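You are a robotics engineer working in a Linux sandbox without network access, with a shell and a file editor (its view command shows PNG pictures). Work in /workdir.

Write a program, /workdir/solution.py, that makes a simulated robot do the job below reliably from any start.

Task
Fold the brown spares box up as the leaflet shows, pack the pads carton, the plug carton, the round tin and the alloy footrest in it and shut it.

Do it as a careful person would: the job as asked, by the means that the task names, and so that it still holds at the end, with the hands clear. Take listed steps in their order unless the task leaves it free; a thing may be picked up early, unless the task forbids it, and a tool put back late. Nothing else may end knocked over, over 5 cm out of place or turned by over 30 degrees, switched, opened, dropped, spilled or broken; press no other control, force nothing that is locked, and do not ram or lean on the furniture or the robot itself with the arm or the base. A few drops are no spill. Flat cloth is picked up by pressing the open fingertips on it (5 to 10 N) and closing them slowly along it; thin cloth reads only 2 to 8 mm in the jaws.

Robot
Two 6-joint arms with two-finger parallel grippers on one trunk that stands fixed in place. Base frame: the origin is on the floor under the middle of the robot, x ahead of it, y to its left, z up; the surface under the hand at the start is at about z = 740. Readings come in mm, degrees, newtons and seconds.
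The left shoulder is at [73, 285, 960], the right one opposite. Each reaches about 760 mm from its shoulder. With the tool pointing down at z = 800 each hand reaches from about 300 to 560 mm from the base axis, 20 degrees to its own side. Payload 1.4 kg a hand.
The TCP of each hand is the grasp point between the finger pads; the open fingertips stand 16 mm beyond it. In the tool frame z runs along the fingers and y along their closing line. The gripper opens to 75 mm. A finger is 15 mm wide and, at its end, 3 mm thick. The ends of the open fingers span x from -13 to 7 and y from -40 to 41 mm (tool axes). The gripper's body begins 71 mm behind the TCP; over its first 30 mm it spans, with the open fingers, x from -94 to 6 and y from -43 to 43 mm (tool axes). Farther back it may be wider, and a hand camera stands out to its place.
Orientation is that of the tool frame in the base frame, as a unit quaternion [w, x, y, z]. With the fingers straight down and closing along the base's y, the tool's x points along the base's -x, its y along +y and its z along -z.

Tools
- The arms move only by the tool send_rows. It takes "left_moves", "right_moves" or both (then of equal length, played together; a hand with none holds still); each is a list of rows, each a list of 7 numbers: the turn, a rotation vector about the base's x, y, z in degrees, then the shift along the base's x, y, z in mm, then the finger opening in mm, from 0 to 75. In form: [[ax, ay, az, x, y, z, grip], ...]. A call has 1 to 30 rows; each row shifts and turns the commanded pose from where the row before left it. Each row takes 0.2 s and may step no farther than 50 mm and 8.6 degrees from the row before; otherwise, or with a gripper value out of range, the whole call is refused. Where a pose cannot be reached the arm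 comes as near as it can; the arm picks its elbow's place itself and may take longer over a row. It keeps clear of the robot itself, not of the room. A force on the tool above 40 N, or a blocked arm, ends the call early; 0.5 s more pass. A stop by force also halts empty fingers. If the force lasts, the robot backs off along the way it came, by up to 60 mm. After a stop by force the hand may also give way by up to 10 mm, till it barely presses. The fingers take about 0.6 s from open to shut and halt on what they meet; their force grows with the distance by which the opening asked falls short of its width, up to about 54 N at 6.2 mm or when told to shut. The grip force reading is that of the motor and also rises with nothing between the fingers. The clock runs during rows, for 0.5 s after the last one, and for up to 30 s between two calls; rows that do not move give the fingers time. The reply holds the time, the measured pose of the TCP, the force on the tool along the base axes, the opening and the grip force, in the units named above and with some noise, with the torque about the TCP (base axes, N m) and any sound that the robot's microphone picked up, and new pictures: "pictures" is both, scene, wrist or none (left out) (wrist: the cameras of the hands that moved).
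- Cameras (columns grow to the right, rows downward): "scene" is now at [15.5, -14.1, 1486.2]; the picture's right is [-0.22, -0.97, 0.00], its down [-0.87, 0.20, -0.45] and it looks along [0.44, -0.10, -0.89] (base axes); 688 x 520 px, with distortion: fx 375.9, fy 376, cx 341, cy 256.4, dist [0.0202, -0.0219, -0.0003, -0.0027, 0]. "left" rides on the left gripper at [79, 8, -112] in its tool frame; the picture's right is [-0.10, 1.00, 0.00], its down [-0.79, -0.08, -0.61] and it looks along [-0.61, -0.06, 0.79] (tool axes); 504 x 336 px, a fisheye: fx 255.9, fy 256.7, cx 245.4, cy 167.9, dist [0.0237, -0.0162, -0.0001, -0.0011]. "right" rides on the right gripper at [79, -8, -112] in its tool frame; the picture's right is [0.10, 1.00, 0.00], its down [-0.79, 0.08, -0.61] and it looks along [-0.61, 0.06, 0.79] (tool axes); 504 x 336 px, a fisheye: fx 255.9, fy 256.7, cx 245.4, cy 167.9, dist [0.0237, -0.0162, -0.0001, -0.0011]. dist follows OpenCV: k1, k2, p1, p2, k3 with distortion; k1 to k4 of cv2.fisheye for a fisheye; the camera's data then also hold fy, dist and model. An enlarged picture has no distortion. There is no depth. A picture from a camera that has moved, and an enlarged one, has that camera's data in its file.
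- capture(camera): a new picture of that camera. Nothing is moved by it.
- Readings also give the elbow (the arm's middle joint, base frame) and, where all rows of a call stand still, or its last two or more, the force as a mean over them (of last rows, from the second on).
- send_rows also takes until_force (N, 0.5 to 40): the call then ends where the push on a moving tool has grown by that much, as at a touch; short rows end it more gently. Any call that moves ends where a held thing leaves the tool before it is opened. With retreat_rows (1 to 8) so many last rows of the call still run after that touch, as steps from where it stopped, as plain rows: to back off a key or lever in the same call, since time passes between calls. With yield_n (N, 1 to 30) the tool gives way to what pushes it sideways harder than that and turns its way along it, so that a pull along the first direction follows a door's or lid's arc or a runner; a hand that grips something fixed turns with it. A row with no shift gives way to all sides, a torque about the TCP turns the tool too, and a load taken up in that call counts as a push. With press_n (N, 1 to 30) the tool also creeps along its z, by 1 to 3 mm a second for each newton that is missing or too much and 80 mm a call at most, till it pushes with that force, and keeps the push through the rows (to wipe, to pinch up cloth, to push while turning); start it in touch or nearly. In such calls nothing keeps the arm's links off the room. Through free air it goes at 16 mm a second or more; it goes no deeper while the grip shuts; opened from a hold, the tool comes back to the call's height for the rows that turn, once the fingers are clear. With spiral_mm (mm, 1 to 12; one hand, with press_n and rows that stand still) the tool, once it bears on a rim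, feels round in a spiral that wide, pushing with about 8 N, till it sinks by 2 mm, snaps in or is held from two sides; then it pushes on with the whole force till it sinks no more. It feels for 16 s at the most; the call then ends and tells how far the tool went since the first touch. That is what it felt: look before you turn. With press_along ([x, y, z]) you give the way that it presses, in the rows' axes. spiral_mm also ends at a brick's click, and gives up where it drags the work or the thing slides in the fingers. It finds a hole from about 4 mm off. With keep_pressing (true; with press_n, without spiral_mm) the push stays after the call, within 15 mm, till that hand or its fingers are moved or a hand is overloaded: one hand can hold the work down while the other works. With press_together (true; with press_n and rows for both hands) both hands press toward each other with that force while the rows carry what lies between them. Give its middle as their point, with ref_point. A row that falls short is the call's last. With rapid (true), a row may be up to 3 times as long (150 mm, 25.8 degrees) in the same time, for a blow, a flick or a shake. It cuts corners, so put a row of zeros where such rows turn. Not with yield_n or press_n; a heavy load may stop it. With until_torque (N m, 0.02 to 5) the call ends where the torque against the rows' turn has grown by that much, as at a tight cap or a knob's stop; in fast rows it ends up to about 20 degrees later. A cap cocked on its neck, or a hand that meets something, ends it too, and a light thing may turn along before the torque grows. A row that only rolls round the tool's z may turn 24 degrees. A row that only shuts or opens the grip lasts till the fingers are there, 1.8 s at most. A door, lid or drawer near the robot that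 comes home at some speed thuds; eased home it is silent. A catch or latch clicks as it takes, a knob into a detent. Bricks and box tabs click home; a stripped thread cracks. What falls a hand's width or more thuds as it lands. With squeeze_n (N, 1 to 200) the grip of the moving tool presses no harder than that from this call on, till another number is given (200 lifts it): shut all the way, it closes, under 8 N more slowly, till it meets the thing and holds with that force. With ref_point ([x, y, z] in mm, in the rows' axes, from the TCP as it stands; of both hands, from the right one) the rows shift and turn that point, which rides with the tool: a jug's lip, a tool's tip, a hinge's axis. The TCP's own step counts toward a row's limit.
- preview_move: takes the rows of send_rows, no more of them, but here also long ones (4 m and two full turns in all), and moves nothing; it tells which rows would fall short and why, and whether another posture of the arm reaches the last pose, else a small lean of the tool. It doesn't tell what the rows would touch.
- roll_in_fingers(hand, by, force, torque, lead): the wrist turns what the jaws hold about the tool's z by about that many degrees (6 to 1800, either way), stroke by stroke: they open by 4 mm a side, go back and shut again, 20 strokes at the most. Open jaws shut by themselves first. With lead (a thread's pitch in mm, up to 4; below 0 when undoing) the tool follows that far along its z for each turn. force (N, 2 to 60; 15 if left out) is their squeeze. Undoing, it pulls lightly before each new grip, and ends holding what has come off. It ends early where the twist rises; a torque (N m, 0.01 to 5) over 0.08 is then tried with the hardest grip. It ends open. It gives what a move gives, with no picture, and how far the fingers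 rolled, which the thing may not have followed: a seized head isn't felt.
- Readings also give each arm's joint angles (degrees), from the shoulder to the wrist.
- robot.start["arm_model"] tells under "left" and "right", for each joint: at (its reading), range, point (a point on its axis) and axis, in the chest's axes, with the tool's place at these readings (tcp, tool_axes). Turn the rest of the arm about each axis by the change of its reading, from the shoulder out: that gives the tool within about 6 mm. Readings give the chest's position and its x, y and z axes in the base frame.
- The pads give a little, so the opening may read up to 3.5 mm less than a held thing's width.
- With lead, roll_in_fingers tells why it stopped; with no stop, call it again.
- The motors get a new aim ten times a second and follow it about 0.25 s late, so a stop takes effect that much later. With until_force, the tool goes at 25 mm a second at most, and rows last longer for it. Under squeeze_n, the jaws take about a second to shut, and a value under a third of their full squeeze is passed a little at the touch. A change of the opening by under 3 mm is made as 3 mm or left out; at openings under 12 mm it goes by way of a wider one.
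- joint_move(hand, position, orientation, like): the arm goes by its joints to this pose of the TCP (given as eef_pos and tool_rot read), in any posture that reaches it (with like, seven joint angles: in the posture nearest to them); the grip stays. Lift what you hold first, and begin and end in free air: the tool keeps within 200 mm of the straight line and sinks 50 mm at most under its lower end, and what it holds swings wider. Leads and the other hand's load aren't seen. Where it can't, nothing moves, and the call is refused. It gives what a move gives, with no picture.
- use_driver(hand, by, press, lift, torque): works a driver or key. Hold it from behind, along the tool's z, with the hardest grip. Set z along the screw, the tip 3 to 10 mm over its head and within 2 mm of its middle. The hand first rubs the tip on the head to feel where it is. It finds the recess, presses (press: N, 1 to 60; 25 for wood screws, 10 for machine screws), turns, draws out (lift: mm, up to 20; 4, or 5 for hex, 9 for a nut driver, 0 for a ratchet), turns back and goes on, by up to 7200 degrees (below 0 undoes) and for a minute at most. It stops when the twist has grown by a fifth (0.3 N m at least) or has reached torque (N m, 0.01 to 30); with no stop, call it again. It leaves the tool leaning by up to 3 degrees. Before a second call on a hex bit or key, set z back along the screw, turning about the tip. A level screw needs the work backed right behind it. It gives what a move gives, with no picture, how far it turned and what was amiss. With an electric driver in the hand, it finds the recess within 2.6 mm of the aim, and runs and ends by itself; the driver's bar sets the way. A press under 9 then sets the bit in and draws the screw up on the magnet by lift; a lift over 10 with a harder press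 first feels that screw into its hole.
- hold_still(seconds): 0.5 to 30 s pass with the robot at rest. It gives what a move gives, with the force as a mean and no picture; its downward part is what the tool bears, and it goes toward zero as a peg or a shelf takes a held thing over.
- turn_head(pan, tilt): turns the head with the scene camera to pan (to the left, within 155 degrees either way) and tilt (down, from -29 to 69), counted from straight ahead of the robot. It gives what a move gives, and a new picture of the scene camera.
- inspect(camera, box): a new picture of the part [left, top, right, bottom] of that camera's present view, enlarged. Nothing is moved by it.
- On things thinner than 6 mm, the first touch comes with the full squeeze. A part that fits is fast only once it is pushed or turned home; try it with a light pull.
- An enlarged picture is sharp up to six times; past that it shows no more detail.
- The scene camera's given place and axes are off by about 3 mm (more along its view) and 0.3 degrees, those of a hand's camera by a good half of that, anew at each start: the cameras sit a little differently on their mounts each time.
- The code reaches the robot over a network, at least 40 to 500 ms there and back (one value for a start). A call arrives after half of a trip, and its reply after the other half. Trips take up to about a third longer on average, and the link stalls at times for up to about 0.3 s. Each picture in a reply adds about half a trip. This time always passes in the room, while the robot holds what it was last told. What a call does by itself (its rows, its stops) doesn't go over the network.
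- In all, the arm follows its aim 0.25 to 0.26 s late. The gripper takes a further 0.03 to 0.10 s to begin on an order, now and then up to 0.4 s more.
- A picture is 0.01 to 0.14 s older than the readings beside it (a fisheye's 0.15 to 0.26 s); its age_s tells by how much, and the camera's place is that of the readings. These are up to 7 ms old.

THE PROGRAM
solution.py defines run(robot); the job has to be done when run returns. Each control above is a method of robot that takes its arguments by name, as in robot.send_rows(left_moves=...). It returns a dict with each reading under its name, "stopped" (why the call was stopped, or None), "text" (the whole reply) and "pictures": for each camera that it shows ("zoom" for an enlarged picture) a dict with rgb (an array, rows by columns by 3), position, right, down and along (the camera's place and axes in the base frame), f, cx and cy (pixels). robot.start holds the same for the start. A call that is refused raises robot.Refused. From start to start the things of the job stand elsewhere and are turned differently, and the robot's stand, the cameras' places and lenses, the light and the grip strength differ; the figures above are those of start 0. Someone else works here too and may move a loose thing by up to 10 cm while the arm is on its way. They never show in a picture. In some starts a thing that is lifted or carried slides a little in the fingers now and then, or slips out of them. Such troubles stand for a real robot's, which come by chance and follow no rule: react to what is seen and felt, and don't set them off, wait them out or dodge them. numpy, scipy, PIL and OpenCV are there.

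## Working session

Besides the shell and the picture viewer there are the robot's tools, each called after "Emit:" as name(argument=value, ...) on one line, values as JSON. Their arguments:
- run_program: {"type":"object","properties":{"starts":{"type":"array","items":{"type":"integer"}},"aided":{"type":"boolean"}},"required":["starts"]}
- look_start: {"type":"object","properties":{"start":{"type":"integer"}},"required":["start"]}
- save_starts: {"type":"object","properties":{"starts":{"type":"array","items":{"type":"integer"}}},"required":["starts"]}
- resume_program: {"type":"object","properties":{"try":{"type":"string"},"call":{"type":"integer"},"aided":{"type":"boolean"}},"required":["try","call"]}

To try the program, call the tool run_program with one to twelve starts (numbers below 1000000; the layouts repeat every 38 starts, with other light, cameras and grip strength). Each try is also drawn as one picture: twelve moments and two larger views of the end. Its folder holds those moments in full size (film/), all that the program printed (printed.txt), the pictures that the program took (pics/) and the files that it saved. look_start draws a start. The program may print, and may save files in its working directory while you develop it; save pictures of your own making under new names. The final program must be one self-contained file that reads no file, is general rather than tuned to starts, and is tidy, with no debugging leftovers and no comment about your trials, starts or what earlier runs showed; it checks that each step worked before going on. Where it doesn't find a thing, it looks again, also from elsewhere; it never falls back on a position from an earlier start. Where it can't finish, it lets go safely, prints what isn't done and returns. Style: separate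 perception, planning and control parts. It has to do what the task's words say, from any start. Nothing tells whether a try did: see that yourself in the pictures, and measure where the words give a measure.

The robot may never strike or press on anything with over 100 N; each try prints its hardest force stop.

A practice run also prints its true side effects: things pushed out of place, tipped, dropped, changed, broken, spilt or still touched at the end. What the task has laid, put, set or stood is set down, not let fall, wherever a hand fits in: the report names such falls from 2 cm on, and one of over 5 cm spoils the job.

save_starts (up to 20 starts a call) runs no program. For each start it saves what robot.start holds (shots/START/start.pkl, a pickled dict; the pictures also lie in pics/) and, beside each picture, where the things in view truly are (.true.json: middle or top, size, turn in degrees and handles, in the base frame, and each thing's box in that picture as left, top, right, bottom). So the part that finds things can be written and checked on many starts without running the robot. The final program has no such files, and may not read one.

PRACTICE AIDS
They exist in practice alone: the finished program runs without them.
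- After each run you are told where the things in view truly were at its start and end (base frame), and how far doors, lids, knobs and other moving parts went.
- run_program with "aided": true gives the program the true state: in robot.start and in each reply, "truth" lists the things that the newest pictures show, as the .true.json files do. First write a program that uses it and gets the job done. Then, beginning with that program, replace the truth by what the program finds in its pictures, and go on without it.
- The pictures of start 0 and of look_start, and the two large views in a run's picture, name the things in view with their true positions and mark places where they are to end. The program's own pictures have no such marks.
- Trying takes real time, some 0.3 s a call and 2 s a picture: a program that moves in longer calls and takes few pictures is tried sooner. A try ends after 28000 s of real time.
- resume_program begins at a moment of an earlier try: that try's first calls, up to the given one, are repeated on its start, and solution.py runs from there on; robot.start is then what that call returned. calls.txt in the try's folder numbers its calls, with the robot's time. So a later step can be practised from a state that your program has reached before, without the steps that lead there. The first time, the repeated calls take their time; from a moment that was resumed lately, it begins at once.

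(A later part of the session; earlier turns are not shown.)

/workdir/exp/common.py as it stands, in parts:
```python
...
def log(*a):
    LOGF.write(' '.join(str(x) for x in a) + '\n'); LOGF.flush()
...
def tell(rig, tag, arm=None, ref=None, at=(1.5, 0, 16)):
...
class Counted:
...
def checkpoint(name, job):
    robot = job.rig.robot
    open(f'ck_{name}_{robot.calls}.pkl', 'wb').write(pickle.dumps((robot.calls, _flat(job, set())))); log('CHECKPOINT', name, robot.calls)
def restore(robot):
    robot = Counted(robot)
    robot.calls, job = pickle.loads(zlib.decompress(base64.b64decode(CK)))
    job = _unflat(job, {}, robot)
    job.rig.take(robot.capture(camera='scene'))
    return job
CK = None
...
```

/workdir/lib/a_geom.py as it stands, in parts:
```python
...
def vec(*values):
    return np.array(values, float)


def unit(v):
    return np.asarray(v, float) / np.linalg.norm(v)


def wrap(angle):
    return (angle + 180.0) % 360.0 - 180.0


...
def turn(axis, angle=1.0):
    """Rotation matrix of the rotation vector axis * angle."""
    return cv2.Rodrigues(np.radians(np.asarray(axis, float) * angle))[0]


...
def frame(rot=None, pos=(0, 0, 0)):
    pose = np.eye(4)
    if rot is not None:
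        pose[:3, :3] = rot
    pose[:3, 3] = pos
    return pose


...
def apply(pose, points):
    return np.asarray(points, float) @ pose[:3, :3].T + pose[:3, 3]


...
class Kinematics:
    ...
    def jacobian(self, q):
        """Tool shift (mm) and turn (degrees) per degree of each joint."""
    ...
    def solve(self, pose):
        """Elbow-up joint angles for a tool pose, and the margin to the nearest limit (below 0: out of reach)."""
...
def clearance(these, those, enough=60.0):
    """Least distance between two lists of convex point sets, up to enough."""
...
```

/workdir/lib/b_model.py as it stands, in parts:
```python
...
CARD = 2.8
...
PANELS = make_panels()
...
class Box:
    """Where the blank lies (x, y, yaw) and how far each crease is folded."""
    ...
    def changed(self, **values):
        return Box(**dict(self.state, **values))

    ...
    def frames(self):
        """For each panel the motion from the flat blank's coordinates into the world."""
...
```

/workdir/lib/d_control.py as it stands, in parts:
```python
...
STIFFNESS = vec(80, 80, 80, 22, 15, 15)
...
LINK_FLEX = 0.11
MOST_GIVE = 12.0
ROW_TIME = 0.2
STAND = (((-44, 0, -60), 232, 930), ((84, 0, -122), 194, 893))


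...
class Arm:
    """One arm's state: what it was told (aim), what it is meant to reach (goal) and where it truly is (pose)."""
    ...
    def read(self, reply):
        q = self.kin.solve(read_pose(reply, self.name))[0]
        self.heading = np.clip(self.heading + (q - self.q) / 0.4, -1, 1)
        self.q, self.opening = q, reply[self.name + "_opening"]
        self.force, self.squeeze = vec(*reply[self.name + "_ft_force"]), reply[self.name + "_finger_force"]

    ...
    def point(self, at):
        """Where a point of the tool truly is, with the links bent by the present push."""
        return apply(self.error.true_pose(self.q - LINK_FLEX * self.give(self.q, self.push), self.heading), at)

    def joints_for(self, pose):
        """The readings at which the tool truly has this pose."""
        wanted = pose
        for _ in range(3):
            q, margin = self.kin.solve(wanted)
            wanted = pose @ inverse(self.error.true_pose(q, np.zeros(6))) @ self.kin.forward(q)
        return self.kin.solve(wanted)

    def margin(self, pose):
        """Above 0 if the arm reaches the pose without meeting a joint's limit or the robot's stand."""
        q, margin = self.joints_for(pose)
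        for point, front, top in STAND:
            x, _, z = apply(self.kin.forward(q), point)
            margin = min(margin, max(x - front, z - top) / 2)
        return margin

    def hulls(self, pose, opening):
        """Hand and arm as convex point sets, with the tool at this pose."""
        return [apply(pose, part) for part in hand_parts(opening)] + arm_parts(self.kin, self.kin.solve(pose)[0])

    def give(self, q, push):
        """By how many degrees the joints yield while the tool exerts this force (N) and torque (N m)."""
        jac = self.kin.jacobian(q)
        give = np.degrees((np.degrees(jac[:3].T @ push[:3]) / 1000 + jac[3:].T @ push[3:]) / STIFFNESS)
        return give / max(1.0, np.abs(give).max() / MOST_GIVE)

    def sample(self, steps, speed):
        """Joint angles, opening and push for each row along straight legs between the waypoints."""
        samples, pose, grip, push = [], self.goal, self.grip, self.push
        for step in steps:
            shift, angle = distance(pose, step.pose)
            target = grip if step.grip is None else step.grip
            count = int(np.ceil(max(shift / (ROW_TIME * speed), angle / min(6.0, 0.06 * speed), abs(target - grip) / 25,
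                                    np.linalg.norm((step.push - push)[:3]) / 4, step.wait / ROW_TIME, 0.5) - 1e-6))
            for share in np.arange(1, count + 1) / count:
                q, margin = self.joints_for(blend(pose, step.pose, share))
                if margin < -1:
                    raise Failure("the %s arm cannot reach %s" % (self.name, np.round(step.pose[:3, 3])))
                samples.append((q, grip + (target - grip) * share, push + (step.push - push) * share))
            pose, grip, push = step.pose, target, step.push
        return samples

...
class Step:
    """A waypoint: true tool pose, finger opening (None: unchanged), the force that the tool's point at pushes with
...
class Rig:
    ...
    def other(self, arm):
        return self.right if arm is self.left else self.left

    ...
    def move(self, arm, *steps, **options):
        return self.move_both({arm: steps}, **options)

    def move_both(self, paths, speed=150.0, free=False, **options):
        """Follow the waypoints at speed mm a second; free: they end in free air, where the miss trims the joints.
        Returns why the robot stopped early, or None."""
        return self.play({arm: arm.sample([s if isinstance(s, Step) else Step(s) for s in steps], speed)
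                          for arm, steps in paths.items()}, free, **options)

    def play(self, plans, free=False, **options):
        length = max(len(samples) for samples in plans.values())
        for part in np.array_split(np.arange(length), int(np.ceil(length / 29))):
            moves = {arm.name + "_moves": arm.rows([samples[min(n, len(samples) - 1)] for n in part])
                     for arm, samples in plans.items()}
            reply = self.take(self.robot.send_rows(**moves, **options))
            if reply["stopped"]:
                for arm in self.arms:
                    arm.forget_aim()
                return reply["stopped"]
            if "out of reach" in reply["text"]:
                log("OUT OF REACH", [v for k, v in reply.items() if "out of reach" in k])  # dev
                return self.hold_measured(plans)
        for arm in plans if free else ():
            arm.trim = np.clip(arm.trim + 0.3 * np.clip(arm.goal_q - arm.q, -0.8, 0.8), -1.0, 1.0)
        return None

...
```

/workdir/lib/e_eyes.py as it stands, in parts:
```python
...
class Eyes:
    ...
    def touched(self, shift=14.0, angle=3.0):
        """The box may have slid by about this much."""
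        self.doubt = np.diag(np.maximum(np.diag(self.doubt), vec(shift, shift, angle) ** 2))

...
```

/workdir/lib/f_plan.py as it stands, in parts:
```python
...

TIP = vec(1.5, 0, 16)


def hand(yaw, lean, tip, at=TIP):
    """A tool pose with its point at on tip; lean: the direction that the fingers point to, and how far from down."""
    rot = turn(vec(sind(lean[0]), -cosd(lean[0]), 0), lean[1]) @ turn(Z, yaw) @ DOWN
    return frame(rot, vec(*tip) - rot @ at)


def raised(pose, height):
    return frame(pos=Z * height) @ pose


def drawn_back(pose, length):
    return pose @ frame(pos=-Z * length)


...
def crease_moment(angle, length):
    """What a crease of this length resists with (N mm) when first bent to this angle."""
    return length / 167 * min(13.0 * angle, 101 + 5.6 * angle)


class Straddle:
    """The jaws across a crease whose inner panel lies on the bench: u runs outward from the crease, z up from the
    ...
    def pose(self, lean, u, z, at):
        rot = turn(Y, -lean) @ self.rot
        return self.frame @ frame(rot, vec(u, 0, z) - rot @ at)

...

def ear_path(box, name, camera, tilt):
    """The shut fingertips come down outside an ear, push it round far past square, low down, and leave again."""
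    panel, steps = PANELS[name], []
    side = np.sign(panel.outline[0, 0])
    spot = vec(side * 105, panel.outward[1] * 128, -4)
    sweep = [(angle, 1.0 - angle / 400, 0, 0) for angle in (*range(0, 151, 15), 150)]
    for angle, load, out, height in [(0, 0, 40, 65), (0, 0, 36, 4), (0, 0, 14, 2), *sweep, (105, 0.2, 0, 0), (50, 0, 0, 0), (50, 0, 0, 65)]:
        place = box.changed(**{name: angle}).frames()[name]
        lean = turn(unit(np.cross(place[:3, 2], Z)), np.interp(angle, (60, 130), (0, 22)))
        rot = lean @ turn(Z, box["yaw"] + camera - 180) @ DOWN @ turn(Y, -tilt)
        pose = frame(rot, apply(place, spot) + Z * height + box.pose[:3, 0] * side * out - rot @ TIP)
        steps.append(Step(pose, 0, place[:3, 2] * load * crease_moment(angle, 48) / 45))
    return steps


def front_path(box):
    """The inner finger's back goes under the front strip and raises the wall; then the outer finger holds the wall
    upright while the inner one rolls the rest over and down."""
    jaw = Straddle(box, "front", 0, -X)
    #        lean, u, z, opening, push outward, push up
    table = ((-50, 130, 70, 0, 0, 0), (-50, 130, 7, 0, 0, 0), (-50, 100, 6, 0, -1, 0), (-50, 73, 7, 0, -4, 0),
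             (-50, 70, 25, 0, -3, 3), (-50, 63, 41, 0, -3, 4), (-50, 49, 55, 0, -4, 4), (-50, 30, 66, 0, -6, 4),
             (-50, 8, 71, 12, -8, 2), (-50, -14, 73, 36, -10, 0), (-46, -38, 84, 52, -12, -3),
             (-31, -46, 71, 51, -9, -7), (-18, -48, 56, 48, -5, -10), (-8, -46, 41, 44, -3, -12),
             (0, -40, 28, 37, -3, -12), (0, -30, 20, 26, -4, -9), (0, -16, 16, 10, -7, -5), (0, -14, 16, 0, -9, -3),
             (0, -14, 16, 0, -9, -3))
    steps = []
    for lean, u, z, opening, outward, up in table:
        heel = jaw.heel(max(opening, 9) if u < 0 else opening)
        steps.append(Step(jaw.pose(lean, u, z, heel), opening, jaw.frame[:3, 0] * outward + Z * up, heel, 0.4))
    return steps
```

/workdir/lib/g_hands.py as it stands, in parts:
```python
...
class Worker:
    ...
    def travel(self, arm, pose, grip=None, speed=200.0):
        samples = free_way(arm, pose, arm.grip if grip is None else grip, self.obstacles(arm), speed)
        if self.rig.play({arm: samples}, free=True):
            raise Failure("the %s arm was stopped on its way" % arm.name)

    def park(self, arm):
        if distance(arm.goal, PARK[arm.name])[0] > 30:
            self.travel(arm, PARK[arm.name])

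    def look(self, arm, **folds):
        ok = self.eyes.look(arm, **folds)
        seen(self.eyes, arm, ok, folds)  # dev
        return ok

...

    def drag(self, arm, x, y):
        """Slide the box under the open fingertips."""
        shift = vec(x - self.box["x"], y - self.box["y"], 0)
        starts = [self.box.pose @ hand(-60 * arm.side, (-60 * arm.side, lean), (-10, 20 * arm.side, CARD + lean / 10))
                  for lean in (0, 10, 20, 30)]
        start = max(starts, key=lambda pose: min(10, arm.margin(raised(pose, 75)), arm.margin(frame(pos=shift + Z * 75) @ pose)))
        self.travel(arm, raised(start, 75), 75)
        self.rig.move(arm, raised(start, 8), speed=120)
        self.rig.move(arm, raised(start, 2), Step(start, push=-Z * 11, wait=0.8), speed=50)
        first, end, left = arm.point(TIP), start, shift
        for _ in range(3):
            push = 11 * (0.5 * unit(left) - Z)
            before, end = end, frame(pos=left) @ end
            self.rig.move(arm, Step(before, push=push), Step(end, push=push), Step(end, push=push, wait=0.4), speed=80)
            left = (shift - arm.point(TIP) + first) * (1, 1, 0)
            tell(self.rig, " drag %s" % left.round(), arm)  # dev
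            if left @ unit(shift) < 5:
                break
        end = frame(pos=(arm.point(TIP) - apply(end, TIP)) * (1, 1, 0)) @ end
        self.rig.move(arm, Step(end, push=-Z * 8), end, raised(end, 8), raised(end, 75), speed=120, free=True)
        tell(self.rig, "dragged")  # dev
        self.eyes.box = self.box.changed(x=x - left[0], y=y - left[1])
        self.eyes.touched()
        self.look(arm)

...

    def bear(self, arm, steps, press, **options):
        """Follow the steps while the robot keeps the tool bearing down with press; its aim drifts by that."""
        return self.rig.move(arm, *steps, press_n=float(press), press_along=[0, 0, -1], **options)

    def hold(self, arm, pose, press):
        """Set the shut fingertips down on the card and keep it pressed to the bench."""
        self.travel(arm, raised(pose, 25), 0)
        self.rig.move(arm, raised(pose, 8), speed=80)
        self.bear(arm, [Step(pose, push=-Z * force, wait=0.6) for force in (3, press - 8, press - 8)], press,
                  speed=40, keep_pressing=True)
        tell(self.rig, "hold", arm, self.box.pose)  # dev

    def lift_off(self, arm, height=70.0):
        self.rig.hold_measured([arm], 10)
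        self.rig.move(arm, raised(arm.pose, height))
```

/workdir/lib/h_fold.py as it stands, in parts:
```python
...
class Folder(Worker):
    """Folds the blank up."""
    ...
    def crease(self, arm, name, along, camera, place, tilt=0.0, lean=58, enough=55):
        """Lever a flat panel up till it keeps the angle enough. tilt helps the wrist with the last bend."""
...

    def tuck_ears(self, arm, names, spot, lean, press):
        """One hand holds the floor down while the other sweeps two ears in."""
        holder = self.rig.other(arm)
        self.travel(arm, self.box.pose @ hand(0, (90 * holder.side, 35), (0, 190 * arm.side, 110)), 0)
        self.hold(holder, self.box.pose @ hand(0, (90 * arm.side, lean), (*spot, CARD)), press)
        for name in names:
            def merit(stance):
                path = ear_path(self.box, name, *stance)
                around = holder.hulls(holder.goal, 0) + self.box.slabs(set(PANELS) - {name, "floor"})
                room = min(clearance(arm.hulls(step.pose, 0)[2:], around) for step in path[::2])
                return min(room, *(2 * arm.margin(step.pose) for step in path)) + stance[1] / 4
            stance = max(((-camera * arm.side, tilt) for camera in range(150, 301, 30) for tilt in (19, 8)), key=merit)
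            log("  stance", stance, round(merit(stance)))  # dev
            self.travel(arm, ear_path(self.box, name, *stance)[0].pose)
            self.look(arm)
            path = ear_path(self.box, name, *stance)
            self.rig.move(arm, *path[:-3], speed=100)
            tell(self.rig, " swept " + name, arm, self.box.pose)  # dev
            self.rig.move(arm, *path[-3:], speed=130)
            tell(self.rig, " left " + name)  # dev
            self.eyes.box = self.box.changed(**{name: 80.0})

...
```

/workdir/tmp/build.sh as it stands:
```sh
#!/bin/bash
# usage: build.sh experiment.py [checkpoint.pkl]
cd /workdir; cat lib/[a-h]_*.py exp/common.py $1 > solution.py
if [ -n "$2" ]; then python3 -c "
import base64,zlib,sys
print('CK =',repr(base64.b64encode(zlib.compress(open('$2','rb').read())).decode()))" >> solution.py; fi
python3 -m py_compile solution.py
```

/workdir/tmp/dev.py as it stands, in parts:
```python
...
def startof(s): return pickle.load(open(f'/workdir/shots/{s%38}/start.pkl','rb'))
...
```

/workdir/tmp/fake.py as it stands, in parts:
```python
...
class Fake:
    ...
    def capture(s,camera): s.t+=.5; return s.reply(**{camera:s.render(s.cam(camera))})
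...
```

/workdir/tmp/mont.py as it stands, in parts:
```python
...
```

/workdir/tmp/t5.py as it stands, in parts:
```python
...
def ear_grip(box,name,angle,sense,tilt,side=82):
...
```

```bash
cd /workdir && python3 - <<'EOF'
import re
p='lib/d_control.py'; s=open(p).read()
s=s.replace('''    def sample(self, steps, speed):''','''    def shortfall(self):
        """The further force and torque that would make up for what the arm falls short of its goal."""
        short = self.goal_q + LINK_FLEX * self.give(self.q, self.push) - self.q
        jac = self.kin.jacobian(self.q)
        return np.linalg.solve(np.c_[np.degrees(jac[:3].T) / 1000, jac[3:].T], np.radians(short) * STIFFNESS)

    def sample(self, steps, speed):''')
s=s.replace('''    def play(self, plans, free=False, **options):''','''    def follow(self, arm, steps, speed=80.0, within=7.0, most=14.0):
        """Go from waypoint to waypoint against a load that is not well known: push on by what the arm falls short."""
        extra = np.zeros(6)
        for step in steps:
            for _ in range(3):
                stop = self.move(arm, Step(step.pose, step.grip, step.push + extra), speed=speed)
                if self.trace: self.trace(extra)  # dev
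                if stop:
                    return stop
                extra += 0.6 * arm.shortfall()
                extra /= max(1.0, np.linalg.norm(extra[:3]) / most)
                if np.linalg.norm(arm.point(TIP) - apply(arm.goal, TIP)) < within:
                    break
        return None

    trace = None  # dev

    def play(self, plans, free=False, **options):''')
s=s.replace('''ROW_TIME = 0.2
''','''ROW_TIME = 0.2
TIP = vec(1.5, 0, 16)
''')
open(p,'w').write(s)

p='lib/f_plan.py'; s=open(p).read()
s=s.replace('''TIP = vec(1.5, 0, 16)


''','')
a=s.index('def ear_path'); b=s.index('def front_path')
s=s[:a]+'''def ear_grip(box, name, angle, sense, tilt):
    """The jaws on an ear's top edge; sense 1 has the hand camera beyond the ear's free end, -1 over its crease."""
    panel = PANELS[name]
    down, outward = -PANELS[panel.parent].outward, panel.outward
    rot = np.c_[outward * sense, np.cross(down, outward * sense), down] @ turn(Y, -tilt)
    spot = -down * 123 + outward * 120 + Z * CARD / 2
    place = box.changed(**{panel.parent: np.interp(angle, (0, 60), (box[panel.parent], 82)), name: angle}).frames()[name]
    torque = place[:3, :3] @ panel.axis * crease_moment(angle, 48) / 1000
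    return Step(place @ frame(rot, spot - rot @ TIP), None, np.r_[0, 0, 0, torque])


'''+s[b:]
a=s.index('def front_path')
s=s[:a]+'''def front_path(box):
    """The inner finger's back goes under the front strip and raises the wall; then the outer finger holds the wall
    upright while the inner one rolls the rest over and down."""
    jaw = Straddle(box, "front", 0, -X)
    #        lean, u, z, opening, push outward, push up
    table = ((-50, 130, 70, 0, 0, 0), (-50, 130, 7, 0, 0, 0), (-50, 100, 6, 0, -1, 0), (-50, 73, 7, 0, -4, 0),
             (-50, 68, 25, 0, -3, 1), (-50, 58, 42, 0, -4, 1), (-50, 43, 55, 0, -5, 0), (-50, 24, 64, 8, -7, -1),
             (-50, 4, 70, 22, -9, -2), (-50, -16, 75, 36, -12, -4), (-46, -32, 78, 46, -13, -6),
             (-36, -41, 71, 48, -11, -8), (-24, -44, 59, 46, -8, -10), (-12, -44, 46, 43, -6, -12),
             (-3, -40, 34, 39, -5, -12), (0, -32, 24, 29, -6, -10), (0, -22, 18, 17, -8, -6), (0, -14, 16, 0, -9, -3))
    steps = []
    for lean, u, z, opening, outward, up in table:
        heel = jaw.heel(max(opening, 9) if u < 0 else opening)
        steps.append(Step(jaw.pose(lean, u, z, heel), opening, jaw.frame[:3, 0] * outward + Z * up, TIP, 0.4))
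    return steps
'''
open(p,'w').write(s)

p='lib/g_hands.py'; s=open(p).read()
a=s.index('    def drag(self'); b=s.index('    def bear(self')
s=s[:a]+'''    def drag(self, spots, goal):
        """Slide the box to the goal under the open fingertips of one hand, or of both, which can turn it."""
        stands, shifts = {}, {}
        for arm, spot in spots.items():
            shifts[arm] = apply(goal.pose, spot) - apply(self.box.pose, spot)
            options = [hand(yaw, (yaw, lean), apply(self.box.pose, spot) + Z * lean / 10)
                       for lean in (0, 10, 20, 30)[2 * len(spots) - 2:] for yaw in (-60 * arm.side, -35 * arm.side)]
            stands[arm] = max(options, key=lambda pose: min(10, arm.margin(raised(pose, 75)),
                                                            arm.margin(frame(pos=shifts[arm] + Z * 75) @ pose)))
            self.travel(arm, raised(stands[arm], 75), 75)
        self.rig.move_both({arm: [raised(pose, 8)] for arm, pose in stands.items()}, speed=120)
        self.rig.move_both({arm: [raised(pose, 2), Step(pose, push=-Z * 11, wait=0.8)] for arm, pose in stands.items()}, speed=50)
        first, rest = {arm: arm.point(TIP) for arm in spots}, dict(shifts)
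        for _ in range(3):
            paths = {}
            for arm in spots:
                push = 11 * (0.5 * rest[arm] / max(3.0, np.linalg.norm(rest[arm])) - Z)
                before, stands[arm] = stands[arm], frame(pos=rest[arm]) @ stands[arm]
                paths[arm] = [Step(before, push=push), Step(stands[arm], push=push), Step(stands[arm], push=push, wait=0.4)]
            self.rig.move_both(paths, speed=80)
            rest = {arm: (shifts[arm] - arm.point(TIP) + first[arm]) * (1, 1, 0) for arm in spots}
            tell(self.rig, " drag %s" % np.round(list(rest.values())).tolist())  # dev
            if all(rest[arm] @ unit(shifts[arm]) < 5 for arm in spots):
                break
        ends = {arm: frame(pos=(arm.point(TIP) - apply(pose, TIP)) * (1, 1, 0)) @ pose for arm, pose in stands.items()}
        self.rig.move_both({arm: [Step(end, push=-Z * 8), end, raised(end, 8), raised(end, 75)] for arm, end in ends.items()},
                           speed=120, free=True)
        tell(self.rig, "dragged")  # dev
        x, y, _ = goal.pose[:3, 3] - np.mean(list(rest.values()), axis=0)
        self.eyes.box = goal.changed(x=x, y=y)
        self.eyes.touched(angle=3.0 + len(spots))
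        self.look(next(iter(spots)))

    def bring(self, x, y, within=12.0, yaw=None):
        """Shift the box to this place and, if a yaw is given, turn it to that."""
        for _ in range(4):
            box = self.box
            away = np.hypot(x - box["x"], y - box["y"])
            if yaw is not None and abs(wrap(yaw - box["yaw"])) > 5 and away < 90:
                self.drag({self.left: vec(0, 115, CARD), self.right: vec(0, -110, CARD)}, box.changed(x=x, y=y, yaw=yaw))
            elif away > within:
                arm = self.left if y + box["y"] > 0 else self.right
                self.park(self.rig.other(arm))
                self.drag({arm: vec(-10, 20 * arm.side, CARD)}, box.changed(x=x, y=y))

'''+s[b:]
open(p,'w').write(s)

p='lib/h_fold.py'; s=open(p).read()
a=s.index('    def tuck_ears(self')
s=s[:a]+'''    def tuck_ear(self, arm, name):
        """Take an ear by its faces and turn it far past square. Returns whether the jaws had it."""
        holder = self.rig.other(arm)
        around = holder.hulls(holder.goal, 0)

        def merit(stance):
            poses = [ear_grip(self.box, name, angle, *stance).pose for angle in (5, 40, 75, 110, 148)]
            return min(min(2 * arm.margin(pose), clearance(arm.hulls(pose, 30), around)) for pose in poses)
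        stance = max(((sense, tilt) for sense in (1, -1) for tilt in (0, 14, -14)), key=merit)
        log("  stance", stance, round(merit(stance)))  # dev
        self.travel(arm, drawn_back(ear_grip(self.box, name, 5, *stance).pose, 55), 50)
        self.look(arm)
        start = ear_grip(self.box, name, 5, *stance).pose
        self.rig.move(arm, drawn_back(start, 40), start, speed=90, free=True)
        self.rig.move(arm, Step(start, 0, wait=0.8))
        tell(self.rig, " got " + name, arm, self.box.pose)  # dev
        held = arm.opening > 1
        self.rig.move(arm, *(ear_grip(self.box, name, angle, *stance) for angle in (*range(15, 151, 15), 150)), speed=130)
        tell(self.rig, " turned " + name, arm, self.box.pose)  # dev
        back = [ear_grip(self.box, name, angle, *stance).pose for angle in range(135, 74, -15)]
        self.rig.move(arm, *back, Step(back[-1], 34, wait=0.6), drawn_back(back[-1], 60), speed=130)
        tell(self.rig, " left " + name)  # dev
        self.eyes.box = self.box.changed(**{name: 75.0})
        return held

    def tuck_ears(self, arm, names, spot, lean, press):
        """One hand holds the floor down while the other turns two ears in."""
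        holder = self.rig.other(arm)
        self.travel(arm, self.box.pose @ hand(0, (90 * holder.side, 35), (0, 190 * arm.side, 110)), 50)
        self.hold(holder, self.box.pose @ hand(0, (90 * arm.side, lean), (*spot, CARD)), press)
        for name in names:
            self.tuck_ear(arm, name)

    def roll_front(self, arm):
        """Raise the front wall, roll its top and inner wall over the ears and squeeze the tabs home."""
        self.travel(arm, front_path(self.box)[0].pose, 0)
        self.look(arm)
        path = front_path(self.box)
        jaw = Straddle(self.box, "front", 0, -X)  # dev
        self.rig.trace = lambda extra: tell(self.rig, " roll x%s" % (extra[:3] @ jaw.frame[:3, :3]).round(), arm, jaw.frame, jaw.heel(arm.opening))  # dev
        self.rig.move(arm, *path[:4], speed=70)
        self.rig.trace(np.zeros(6))  # dev
        self.rig.follow(arm, path[4:])
        self.rig.trace = None  # dev
        self.rig.robot.capture(camera="left")  # dev
'''
open(p,'w').write(s)
EOF
cat > exp/e14.py <<'EOF'
def run(robot):
    job = restore(robot) if CK else Folder(Counted(robot))
    L, R = job.left, job.right
    def stage(n): 
        if getattr(job, 'stage', 0) < n: job.stage = n; return True
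    if stage(4):
        job.bring(372, 20, yaw=2)
        job.tuck_ears(L, ('near_back', 'far_back'), (-10, -105), 25, 14); job.lift_off(R); checkpoint('back_ears', job)
    if stage(5):
        job.tuck_ears(R, ('far_front', 'near_front'), (-10, 112), 25, 26); checkpoint('front_ears', job)
    if stage(6):
        job.roll_front(R); checkpoint('front', job)
EOF
cat tmp/fake.py
```

```text
"""dry run of solution.py against an ideal robot that shows a drawn flat blank: catches plain bugs and reach failures"""
import sys,pickle,os,numpy as np,cv2
sys.path.insert(0,'/workdir/tmp')
os.makedirs('/tmp/dry',exist_ok=True); os.chdir('/tmp/dry')
S={}; exec(compile(open('/workdir/solution.py').read(),'solution.py','exec'),S)
import json
from scipy.spatial.transform import Rotation
class Fake:
    class Refused(Exception): pass
    def __init__(s,n,box=None):
        s.start=pickle.load(open(f'/workdir/shots/{n}/start.pkl','rb'))
        T=[t for t in json.load(open(f'/workdir/shots/{n}/pics/000_scene.true.json'))['things'] if t['name']=='brown spares box'][0]
        s.box=box or S['Box'](*T['centre'][:2],T['yaw']); s.t=0; s.calls=0; s.pics=0
        s.pose={h:S['read_pose'](s.start,h) for h in ('left','right')}; s.open={h:75. for h in s.pose}
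        s.mount={h:S['inverse'](s.pose[h])@S['View'](s.start['pictures'][h]).given for h in s.pose}
        s.scene=dict(s.start['pictures']['scene'])
    def reply(s,**pics):
        r=dict(t=round(s.t,1),stopped=None,text='',pictures=pics); s.calls+=1; s.pics+=len(pics)
        for h,T in s.pose.items():
            x,y,z,w=Rotation.from_matrix(T[:3,:3]).as_quat()
            r.update({h+'_eef_pos':T[:3,3].tolist(),h+'_tool_rot':[w,x,y,z],h+'_opening':s.open[h],h+'_ft_force':[0,0,0],h+'_finger_force':5})
        return r
    def render(s,c):
        c=dict(c); c['rgb']=np.full(c['rgb'].shape,60,np.uint8); v=S['View'](c); fr=s.box.frames()
        for n,p in S['PANELS'].items():
            o=p.outline; pts=np.concatenate([np.linspace(a,b,8) for a,b in zip(o,np.roll(o,-1,0))])
            uv=v.project(S['apply'](fr[n],np.c_[pts,np.full(len(pts),2.8)]))
            cv2.fillPoly(c['rgb'],[np.round(np.clip(uv,-4e3,4e3)*8).astype(np.int32)],(170,135,95),cv2.LINE_8,3)
        return c
    def cam(s,camera):
        if camera=='scene': return s.scene
        T=s.pose[camera]@s.mount[camera]
        return dict(s.start['pictures'][camera],position=T[:3,3],right=T[:3,0],down=T[:3,1],along=T[:3,2])
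    def capture(s,camera): s.t+=.5; return s.reply(**{camera:s.render(s.cam(camera))})
    def turn_head(s,pan,tilt):
        R=S['turn'](S['Z'],pan)@S['turn'](S['Y'],tilt); s.scene.update(right=-R[:,1],down=-R[:,2],along=R[:,0]); return s.capture('scene')
    def inspect(s,camera,box):
        c=dict(s.cam(camera)); k=min(688/(box[2]-box[0]),516/(box[3]-box[1])); s.t+=.5
        c.update(f=c['f']*k,cx=344-k*((box[0]+box[2])/2-c['cx']),cy=258-k*((box[1]+box[3])/2-c['cy']),rgb=np.zeros((516,688,3)))
        for x in ('fy','dist','model'): c.pop(x)
        return s.reply(zoom=s.render(c))
    def send_rows(s,left_moves=None,right_moves=None,**k):
        s.sq=k.get('squeeze_n',getattr(s,'sq',200))
        for h,rows in (('left',left_moves),('right',right_moves)):
            if not rows: continue
            assert len(rows)<=30; n=len(rows)
            for r in rows:
                assert np.linalg.norm(r[:3])<=8.6 and np.linalg.norm(r[3:6])<=50 and 0<=r[6]<=75,r
                s.pose[h]=S['frame'](S['turn'](r[:3])@s.pose[h][:3,:3],s.pose[h][:3,3]+r[3:6]); s.open[h]=r[6]+(20 if s.sq<20 and 0<r[6]<55 else 0)
        s.t+=.2*n+.8; return s.reply()
    def joint_move(s,hand,position,orientation,like=None):
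        w,x,y,z=orientation; s.pose[hand]=S['frame'](Rotation.from_quat([x,y,z,w]).as_matrix(),position); s.t+=1.5; return s.reply()
    def hold_still(s,seconds): s.t+=seconds; return s.reply()
def stub(s,a,**k):
    s.box=s.box.changed(**{n:min(hi,(75 if n!='inner' else 15)) for n,(lo,hi) in k.items()}); return True
if __name__=='__main__':
    f=Fake(int(sys.argv[1]))
    if S.get("CK"):
        j=S["restore"](f); f.box=j.box; f.pose={a.name:a.aim for a in j.rig.arms}
    S["Eyes"].look=stub; S["seen"]=lambda *a: None
    S['FRICTION_LAG'][:]=0; S['STIFFNESS'][:]=1e5
    S['run'](f); print('dry run ended: t',round(f.t),'calls',f.calls,'pics',f.pics)
```

```bash
cd /workdir && python3 - <<'EOF'
p='tmp/fake.py'; s=open(p).read()
s=s.replace("h+'_finger_force':5})","h+'_finger_force':5,h+'_joint angles':[0]*7})")
open(p,'w').write(s)
p='exp/e14.py'; s=open(p).read()
s=s.replace("25, 26); checkpoint('front_ears', job)","25, 14); job.lift_off(L); checkpoint('front_ears', job)")
s=s.replace("job.roll_front(R);","job.travel(R, front_path(job.box)[0].pose, 0); job.hold(L, job.box.pose @ hand(0, (-90, 20), (-20, 42, CARD)), 26); job.roll_front(R);")
open(p,'w').write(s)
EOF
tmp/build.sh exp/e14.py runs/039_start29/ck_inner_161.pkl && python3 tmp/fake.py 29 && grep -v "roll\|look" /tmp/dry/log.txt | cut -c1-150
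```

```text
Traceback (most recent call last):
  File "/workdir/tmp/fake.py", line 62, in <module>
    S['run'](f); print('dry run ended: t',round(f.t),'calls',f.calls,'pics',f.pics)
    ~~~~~~~~^^^
  File "solution.py", line 1387, in run
    job.tuck_ears(L, ('near_back', 'far_back'), (-10, -105), 25, 14); job.lift_off(R); checkpoint('back_ears', job)
    ~~~~~~~~~~~~~^^^^^^^^^^^^^^^^^^^^^^^^^^^^^^^^^^^^^^^^^^^^^^^^^^^
  File "solution.py", line 1284, in tuck_ears
    self.tuck_ear(arm, name)
    ~~~~~~~~~~~~~^^^^^^^^^^^
  File "solution.py", line 1263, in tuck_ear
    self.travel(arm, drawn_back(ear_grip(self.box, name, 5, *stance).pose, 55), 50)
    ~~~~~~~~~~~^^^^^^^^^^^^^^^^^^^^^^^^^^^^^^^^^^^^^^^^^^^^^^^^^^^^^^^^^^^^^^^^^^^^
  File "solution.py", line 1093, in travel
    samples = free_way(arm, pose, arm.grip if grip is None else grip, self.obstacles(arm), speed)
  File "solution.py", line 980, in free_way
    samples = arm.swing([pose for pose in lifted if arm.margin(pose) > 0] + [target], grip, speed)
  File "solution.py", line 735, in swing
    raise Failure("the %s arm cannot reach %s" % (self.name, np.round(pose[:3, 3])))
Failure: the left arm cannot reach [485. 160. 839.]
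```

```bash
cd /workdir && cut -c1-200 /tmp/dry/log.txt; cat > tmp/t6.py <<'EOF'
from dev import *
np.set_printoptions(linewidth=200,suppress=True,precision=1)
st=startof(29); L,R=Arm('left',st),Arm('right',st)
b=Box(372,20,2,near=68,far=73)
for arm,name in ((L,'near_back'),(L,'far_back'),(R,'far_front'),(R,'near_front')):
  for s in (1,-1):
    for t in (0,14,-14):
        print(name,s,t,[round(arm.margin(drawn_back(ear_grip(b,name,5,s,t).pose,55)))],[round(arm.margin(ear_grip(b,name,a,s,t).pose)) for a in (5,40,75,110,148)])
EOF
cd tmp; python3 t6.py
```

```text
[13.4] drag [[1.0, 1.0, 0.0], [1.0, -1.0, 0.0]] |   
[16.0] dragged |   
[26.0] hold r g 0.0 gF 5 tip [ -9 -105  3] off [1 0 1] rot [-0 -0 0] F [0 0 0] lag 0/0 |   
  stance (-1, -14) 14
[34.0] got near_back l g 0.0 gF 5 tip [-100 119  32] off [ 0 -0 1] rot [-0 -0 -0] F [0 0 0] lag 0/0 |   
[42.0] turned near_back l g 0.0 gF 5 tip [-77 51 35] off [ 0 -0 0] rot [-0 -0 0] F [0 0 0] lag 0/0 |   
[47.2] left near_back |   
  stance (1, 14) 15
near_back 1 0 [-6] [4, 9, 3, -32, -52]
near_back 1 14 [-6] [3, 14, -5, -36, -55]
near_back 1 -14 [-4] [5, 5, 4, -30, -49]
near_back -1 0 [-11] [-7, 10, 9, 9, 18]
near_back -1 14 [-27] [-21, 4, -4, -4, 11]
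near_back -1 -14 [0] [6, 20, 25, 25, 27]
far_back 1 0 [-15] [2, 14, 20, 21, 22]
far_back 1 14 [4] [17, 38, 45, 38, 22]
far_back 1 -14 [-21] [-14, -15, -13, -3, 20]
far_back -1 0 [1] [8, -32, -49, -8, 23]
far_back -1 14 [-22] [0, -35, -52, -14, 21]
far_back -1 -14 [13] [12, -31, -47, -3, 22]
far_front 1 0 [-19] [-9, 1, 7, 9, 11]
far_front 1 14 [-10] [5, 28, 36, 28, 12]
far_front 1 -14 [-34] [-21, -23, -19, -11, 8]
far_front -1 0 [-16] [7, -33, -48, -8, 12]
far_front -1 14 [-21] [-16, -36, -51, -14, 11]
far_front -1 -14 [8] [10, -32, -46, -3, 10]
near_front 1 0 [-3] [6, 11, 2, -33, -52]
near_front 1 14 [-2] [6, 17, -5, -37, -55]
near_front 1 -14 [-3] [7, 7, 7, -31, -49]
near_front -1 0 [-10] [-7, 12, 12, 13, 22]
near_front -1 14 [-25] [-19, 4, -2, 0, 16]
near_front -1 -14 [5] [4, 22, 28, 28, 30]
```

```bash
cd /workdir && python3 - <<'EOF'
p='lib/f_plan.py'; s=open(p).read()
a=s.index('    spot = -down * 123'); b=s.index('def front_path')
s=s[:a]+'''    place, rest = (box.changed(**{panel.parent: side, name: angle}).frames()[name]
                   for side in (84, np.interp(angle, (0, 60), (box[panel.parent], 82))))
    rot, spot = place[:3, :3] @ rot, apply(rest, -down * 123 + outward * 120 + Z * CARD / 2)
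    torque = place[:3, :3] @ panel.axis * crease_moment(angle, 48) / 1000
    return Step(frame(rot, spot - rot @ TIP), None, np.r_[0, 0, 0, torque])


'''+s[b:]
open(p,'w').write(s)
p='lib/h_fold.py'; s=open(p).read()
s=s.replace('''            return min(min(2 * arm.margin(pose), clearance(arm.hulls(pose, 30), around)) for pose in poses)''','''            return min(min(2 * arm.margin(pose), clearance(arm.hulls(pose, 30), around))
                       for pose in poses + [raised(poses[0], 45), raised(poses[2], 45)])''')
s=s.replace("drawn_back(ear_grip(self.box, name, 5, *stance).pose, 55), 50)","raised(ear_grip(self.box, name, 5, *stance).pose, 45), 50)")
s=s.replace("drawn_back(start, 40), start","raised(start, 35), start")
s=s.replace("drawn_back(back[-1], 60)","raised(back[-1], 50)")
open(p,'w').write(s)
EOF
tmp/build.sh exp/e14.py runs/039_start29/ck_inner_161.pkl && python3 tmp/fake.py 29 && grep "stance\|hold" /tmp/dry/log.txt | cut -c1-150
```

```text
dry run ended: t 156 calls 65 pics 3
[26.0] hold r g 0.0 gF 5 tip [ -9 -105  3] off [1 0 1] rot [-0 -0 0] F [0 0 0] lag 0/0 |   
  stance (-1, -14) 23
  stance (1, 14) 39
[78.9] hold l g 0.0 gF 5 tip [-10 112  3] off [ 0 -0 0] rot [ 0 -0 -0] F [0 0 0] lag 0/0 |   
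  stance (1, 14) 37
  stance (-1, -14) 6
[131.2] hold l g 0.0 gF 5 tip [-20 42  3] off [0 0 0] rot [-0 -0 -0] F [0 0 0] lag 0/0 |   
```

Emit:
resume_program(try="039_start29", call=161, aided=true)

```text
start 29: the program crashed; ended at 425 s after 47 calls; force stops 0; side effects: spares box back is still touched; picture: runs/042_start29/film.png
truly, at the start (base frame, mm): brown spares box middle [438.0, 161.0, 741.0], turned -4.0 degrees; pads carton middle [418.0, -280.0, 750.0], turned -76.0 degrees; brown spares box inside top [438.0, 162.0, 743.0], turned -4.0 degrees; plug carton middle [616.0, -212.0, 750.0], turned -139.0 degrees; round tin middle [504.0, -158.0, 750.0], turned 74.0 degrees; alloy footrest middle [291.0, -259.0, 750.0], turned 166.0 degrees; brown spares box left front ear middle [313.0, 57.0, 741.0], turned to -0.0 degrees (shut 90.0, open 0.0); brown spares box left side middle [320.0, 169.0, 741.0], turned to 0.0 degrees (shut 90.0, open 0.0); brown spares box front wall middle [430.0, 48.0, 741.0], turned to -0.0 degrees (shut 90.0, open 0.0); brown spares box wall top middle [428.0, 18.0, 741.0], turned to -0.0 degrees (shut 90.0, open 0.0); brown spares box inner wall middle [426.0, -12.0, 741.0], turned to -0.0 degrees (shut 90.0, open 0.0); brown spares box left back ear middle [328.0, 281.0, 741.0], turned to 0.0 degrees (shut 90.0, open 0.0); brown spares box back wall middle [446.0, 274.0, 741.0], turned to -0.0 degrees (shut 90.0, open 0.0); brown spares box right front ear middle [548.0, 40.0, 741.0], turned to -0.0 degrees (shut 90.0, open 0.0); brown spares box right side middle [556.0, 152.0, 741.0], turned to 0.0 degrees (shut 90.0, open 0.0); brown spares box right back ear middle [564.0, 265.0, 741.0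], turned to 0.0 degrees (shut 90.0, open 0.0)
truly, at the end (base frame, mm): brown spares box middle [369.0, 25.0, 741.0], turned -4.0 degrees; pads carton middle [418.0, -280.0, 750.0], turned -76.0 degrees; brown spares box inside top [369.0, 27.0, 743.0], turned -4.0 degrees; plug carton middle [616.0, -212.0, 750.0], turned -139.0 degrees; round tin middle [504.0, -158.0, 750.0], turned 74.0 degrees; alloy footrest middle [291.0, -259.0, 750.0], turned 166.0 degrees; brown spares box back wall middle [378.0, 138.0, 741.0], turned to 0.0 degrees (shut 90.0, open 0.0); brown spares box left back ear middle [302.0, 120.0, 777.0], turned to 78.3 degrees (shut 90.0, open 0.0); brown spares box right front ear middle [433.0, -70.0, 775.0], turned to 76.1 degrees (shut 90.0, open 0.0); brown spares box right back ear middle [447.0, 109.0, 775.0], turned to 77.8 degrees (shut 90.0, open 0.0); brown spares box lid middle [386.0, 246.0, 741.0], turned to 0.0 degrees (shut 90.0, open 0.0); brown spares box right side middle [467.0, 18.0, 767.0], turned to 74.9 degrees (shut 90.0, open 0.0); brown spares box front wall middle [360.0, -88.0, 742.0], turned to 0.0 degrees (shut 90.0, open 0.0); brown spares box wall top middle [358.0, -117.0, 742.0], turned to 0.2 degrees (shut 90.0, open 0.0); brown spares box inner wall middle [356.0, -145.0, 751.0], turned to 20.4 degrees (shut 90.0, open 0.0); brown spares box left lid wing middle [279.0, 258.0, 742.0], turned to 0.2 degrees (shut 90.0, open 0.0)
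truly, parts that move: brown spares box left front ear turns from 90 (shut) to 0 (open) degrees: -0 at the start, -0.1 to -0 on the way, -0.1 at the end; brown spares box left side turns from 90 (shut) to 0 (open) degrees: 0 at the start, 0 to 83.7 on the way, 68.9 at the end; brown spares box front wall turns from 90 (shut) to 0 (open) degrees: -0 at the start, -0.1 to 0.5 on the way, 0 at the end; brown spares box wall top turns from 90 (shut) to 0 (open) degrees: -0 at the start, -0.5 to 0.2 on the way, 0.2 at the end; brown spares box inner wall turns from 90 (shut) to 0 (open) degrees: -0 at the start, -0 to 20.6 on the way, 20.4 at the end; brown spares box left back ear turns from 90 (shut) to 0 (open) degrees: 0 at the start, 0 to 151.1 on the way, 78.3 at the end; brown spares box back wall turns from 90 (shut) to 0 (open) degrees: -0 at the start, -0.7 to 0.2 on the way, 0 at the end; brown spares box right front ear turns from 90 (shut) to 0 (open) degrees: -0 at the start, -0.9 to 149 on the way, 76.1 at the end
Traceback (most recent call last):
  File "solution.py", line 1391, in run
    job.tuck_ears(R, ('far_front', 'near_front'), (-10, 112), 25, 14); job.lift_off(L); checkpoint('front_ears', job)
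    ~~~~~~~~~~~~~^^^^^^^^^^^^^^^^^^^^^^^^^^^^^^^^^^^^^^^^^^^^^^^^^^^^
  File "solution.py", line 1286, in tuck_ears
    self.tuck_ear(arm, name)
    ~~~~~~~~~~~~~^^^^^^^^^^^
  File "solution.py", line 1265, in tuck_ear
    self.travel(arm, raised(ear_grip(self.box, name, 5, *stance).pose, 45), 50)
    ~~~~~~~~~~~^^^^^^^^^^^^^^^^^^^^^^^^^^^^^^^^^^^^^^^^^^^^^^^^^^^^^^^^^^^^^^^^
  File "solution.py", line 1094, in travel
    samples = free_way(arm, pose, arm.grip if grip is None else grip, self.obstacles(arm), speed)
  File "solution.py", line 980, in free_way
    samples = arm.swing([pose for pose in lifted if arm.margin(pose) > 0] + [target], grip, speed)
  File "solution.py", line 735, in swing
    raise Failure("the %s arm cannot reach %s" % (self.name, np.round(pose[:3, 3])))
<run_path>.Failure: the right arm cannot reach [267. -95. 832.]
```

```bash
cd /workdir && cut -c1-200 runs/042_start29/log.txt | sed -E 's/ lag [0-9]+\/[0-9]+//; s/ +/ /g'
```

```text
[325.5] drag [[-4.0, 1.0, -0.0], [-4.0, -6.0, -0.0]] | (378 33 741 -2 0) inner=20 near=68 
[327.4] drag [[-3.0, 1.0, -0.0], [-5.0, -5.0, -0.0]] | 
[329.8] dragged | 
 look l True n 192 sup 0.97 miss [-10. -12. -1. -0. 0. 4.] box 380 33 -1.6 
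[340.5] drag [[1.0, -0.0, -0.0]] | (371 23 741 -2 0) far=73 
[343.0] dragged | 
 look l True n 119 sup 0.96 miss [-4. -3. -0. -0. -0. 0.] box 374 24 -2.1 
[353.2] hold r g 0.0 gF 32 tip [ -12 -102 2] off [-2 3 -1] rot [ 2 1 -0] F [-2 -6 17] | 
 stance (-1, -14) 27
 look l True n 104 sup 0.95 miss [ 1. 2. -1. -0. -0. 0.] box 373 23 -2.2 
[361.4] got near_back l g 2.1 gF 54 tip [-95 119 31] off [ 6 -1 -0] rot [-0 -1 0] F [0 0 2] | (369 25 742 -2 0) near_back=5 near=83 far=0 
[369.1] turned near_back l g 2.1 gF 54 tip [-76 55 34] off [ 2 3 -1] rot [ 1 0 -1] F [ 4 -5 -3] | (373 28 742 -3 0) near_back=151 far=73 
[374.1] left near_back | near_back=78 near=69 
 stance (1, 14) 39
 look l True n 151 sup 0.85 miss [-3. -3. 1. -0. -0. 0.] box 374 25 -2.4 
[381.8] got far_back l g 1.9 gF 54 tip [ 96 119 33] off [-2 -1 1] rot [-0 0 0] F [-3 -0 4] | (375 28 741 -4 0) far_back=6 far=84 near=0 near_back=0 
[389.6] turned far_back l g 2.1 gF 54 tip [78 56 35] off [ 0 5 -0] rot [ 1 -0 1] F [-6 5 0] | (373 30 742 -2 0) far_back=151 near=69 near_back=78 
[394.6] left far_back | far_back=78 far=75 
CHECKPOINT back_ears 197
[404.9] hold l g 0.0 gF 42 tip [-11 112 1] off [-1 -0 -2] rot [-2 1 1] F [-3 4 16] | 
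 stance (1, 14) 38
 look r True n 182 sup 0.86 miss [-0. -8. 1. -0. -0. -1.] box 374 26 -2.4 
[412.4] got far_front r g 1.9 gF 54 tip [ 93 -120 32] off [-5 0 -1] rot [ 0 1 -0] F [-6 -3 2] | far_front=6 far=83 near=0 
[420.1] turned far_front r g 1.9 gF 54 tip [ 72 -54 34] off [-5 -2 -1] rot [-0 1 -1] F [-12 -7 -0] | (369 25 742 -5 0) far_front=149 near=69 inner=0 
[425.2] left far_front | far_front=76 far=75 inner=20 near=0 
 stance (-1, -14) -12
```

```bash
cd /workdir && cat > tmp/t6.py <<'EOF'
from dev import *
np.set_printoptions(linewidth=200,suppress=True,precision=0)
st=startof(29); L,R=Arm('left',st),Arm('right',st)
b=Box(372,25,-3,near=68,far=73)
for a in (5,15):
  p=raised(ear_grip(b,'near_front',a,-1,-14).pose,45); print(R.joints_for(p),R.margin(p))
print(R.kin.limits.T)
def best(arm,name,b,a0):
    return max((min(arm.margin(p) for p in [raised(ear_grip(b,name,a0,s,t).pose,45),raised(ear_grip(b,name,75,s,t).pose,45)]+[ear_grip(b,name,a,s,t).pose for a in (a0,40,75,110,148)]),s,t) for s in (1,-1) for t in (0,14,-14,24,-24))
for arm,names,ys in ((L,('near_back','far_back'),(-20,20,60,110)),(R,('near_front','far_front'),(-50,-20,10,40))):
  for name in names:
    for yaw in (-6,0,6,12):
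      out=[]
      for x in (360,375,390):
        for y in ys:
            m=best(arm,name,Box(x,y,yaw,near=68,far=73),12)
            out.append('%3.0f%s%+3d'%(m[0],'o' if m[1]>0 else 'h',m[2]))
        out.append('|')
      print(arm.name[0],name.ljust(10),'%3d'%yaw,' '.join(out))
EOF
cd tmp; python3 t6.py
```

```text
(array([ 32.,   2., 144.,  22.,  81., 121.]), np.float64(-2.7447592747919174)) -2.7447592747919174
(array([ 30.,   6., 138.,  26.,  79., 108.]), np.float64(9.616829379777926)) 9.616829379777926
[[-148.  -88.    2.  -88.    2. -118.]
 [ 173.  118.  175.   88.  178.  118.]]
l near_back   -6  21h-14  28h-14  28h-14  28h-14 |  22h-14  31h-14  34h-14  35h-14 |  24h-14  31h-14  33h-14  34h-14 |
l near_back    0  13h-24  21h-24  22h-24  22h-24 |  12h-14  21h-14  28h-14  28h-14 |  14h-14  22h-14  32h-14  32h-14 |
l near_back    6   5h-24  12h-24  12h-24  12h-24 |   7h-24  17h-24  20h-24  20h-24 |   6h-24  15h-24  22h-14  27h-24 |
l near_back   12  -7h-24   3h-24   3h-24   3h-24 |  -5h-24   6h-24  11h-24  10h-24 |  -3h-24   7h-24  18h-24  18h-24 |
l far_back    -6  17o+24  27o+24  34o+24  32o+24 |  12o+24  24o+24  31o+24  29o+24 |   6o+24  18o+24  28o+24  26o+24 |
l far_back     0  21o+14  27o+14  32o+14  36o+24 |  15o+14  25o+14  30o+24  34o+24 |   9o+14  20o+24  28o+24  32o+24 |
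l far_back     6  21o+14  25o+14  30o+14  35o+14 |  20o+14  26o+14  30o+14  33o+14 |  14o+14  23o+14  28o+14  33o+24 |
l far_back    12  21o +0  24o +0  26o +0  31o+14 |  17o +0  21o +0  25o+14  32o+14 |  17o+14  21o+14  26o+14  32o+14 |
r near_front  -6  12h-24  12h-24   8h-24   1h-24 |  20h-24  17h-24  10h-24   3h-24 |  20h-24  15h-24   9h-24   0h-24 |
r near_front   0  22h-24  21h-24  16h-24   9h-24 |  28h-14  21h-14  15h-14   9h-14 |  30h-14  23h-14  16h-14  10h-14 |
r near_front   6  28h-14  28h-14  23h-14  17h-14 |  34h-14  31h-14  25h-14  19h-14 |  32h-14  31h-14  26h-14  20h-14 |
r near_front  12  32h-14  32h-14  32h-14  27h-14 |  32h-14  31h-14  30h-14  27h-14 |  31h +0  31h +0  28h-14  25h-14 |
r far_front   -6  29o+14  25o+14  22o+14  19o+14 |  29o+14  26o+14  22o+14  15o+14 |  27o+14  23o+14  17o+14   9o+14 |
r far_front    0  31o+14  28o+14  23o+14  16o+14 |  29o+24  25o+14  18o+14  10o+14 |  27o+24  20o+24  12o+14   4o+14 |
r far_front    6  32o+24  28o+24  21o+24  12o+14 |  30o+24  24o+24  15o+24   6o+14 |  27o+24  18o+24   9o+24   0o+24 |
r far_front   12  28o+24  28o+24  19o+24   9o+24 |  25o+24  23o+24  13o+24   4o+24 |  20o+24  17o+24   8o+24  -2o+24 |
```

```bash
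cd /workdir && python3 - <<'EOF'
p='lib/h_fold.py'; s=open(p).read()
s=s.replace("for angle in (5, 40, 75, 110, 148)","for angle in (12, 40, 75, 110, 148)").replace("name, 5, *stance","name, 12, *stance").replace("(0, 14, -14)","(0, 14, -14, 22, -22)").replace("range(15, 151, 15), 150","range(30, 151, 15), 150")
s=s.replace("for pose in poses + [raised(poses[0], 45), raised(poses[2], 45)])","for pose in poses + [raised(poses[0], 45), raised(poses[2], 45)]) - abs(stance[1]) / 2")
open(p,'w').write(s)
p='exp/e14.py'; s=open(p).read()
s=s.replace("        job.tuck_ears(R, ('far_front'","        job.bring(375, -8, yaw=4)\n        job.tuck_ears(R, ('far_front'")
s=s.replace("25, 26); job.roll","25, 26); job.roll")
open(p,'w').write(s)
EOF
cat exp/e14.py; ls runs/042_start29/*.pkl; tmp/build.sh exp/e14.py runs/042_start29/ck_back_ears_197.pkl && python3 tmp/fake.py 29 && grep "stance\|hold" /tmp/dry/log.txt | cut -c1-150
cat > tmp/s.sh <<'EOF'
#!/bin/bash
# s.sh RUN [grep -v pattern]: compact log of every start of a run
for d in /workdir/runs/$(printf %03d $1)_*; do echo "== $(basename $d)"; grep -v "${2:-^zzz}" $d/log.txt | sed -E 's/ lag [0-9]+\/[0-9]+//; s/ miss \[[^]]*\]//; s/ 74[12] / /; s/ +/ /g; s/\[ /[/g; s/\.0\b//g; s/-0\b/0/g; s/ \| *$//' | cut -c1-210; done
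EOF
chmod +x tmp/s.sh
```

```text
def run(robot):
    job = restore(robot) if CK else Folder(Counted(robot))
    L, R = job.left, job.right
    def stage(n): 
        if getattr(job, 'stage', 0) < n: job.stage = n; return True
    if stage(4):
        job.bring(372, 20, yaw=2)
        job.tuck_ears(L, ('near_back', 'far_back'), (-10, -105), 25, 14); job.lift_off(R); checkpoint('back_ears', job)
    if stage(5):
        job.bring(375, -8, yaw=4)
        job.tuck_ears(R, ('far_front', 'near_front'), (-10, 112), 25, 14); job.lift_off(L); checkpoint('front_ears', job)
    if stage(6):
        job.travel(R, front_path(job.box)[0].pose, 0); job.hold(L, job.box.pose @ hand(0, (-90, 20), (-20, 42, CARD)), 26); job.roll_front(R); checkpoint('front', job)
runs/042_start29/ck_back_ears_197.pkl
dry run ended: t 99 calls 45 pics 3
[25.0] hold l g 0.0 gF 5 tip [-10 111  3] off [ 0 -1 0] rot [-0 -0 -0] F [0 0 0] lag 0/0 |   
  stance (1, 14) 39
  stance (-1, -14) 23
[74.3] hold l g 0.0 gF 5 tip [-19 42  3] off [1 0 1] rot [-0 -0 -0] F [0 0 0] lag 0/0 |   
```

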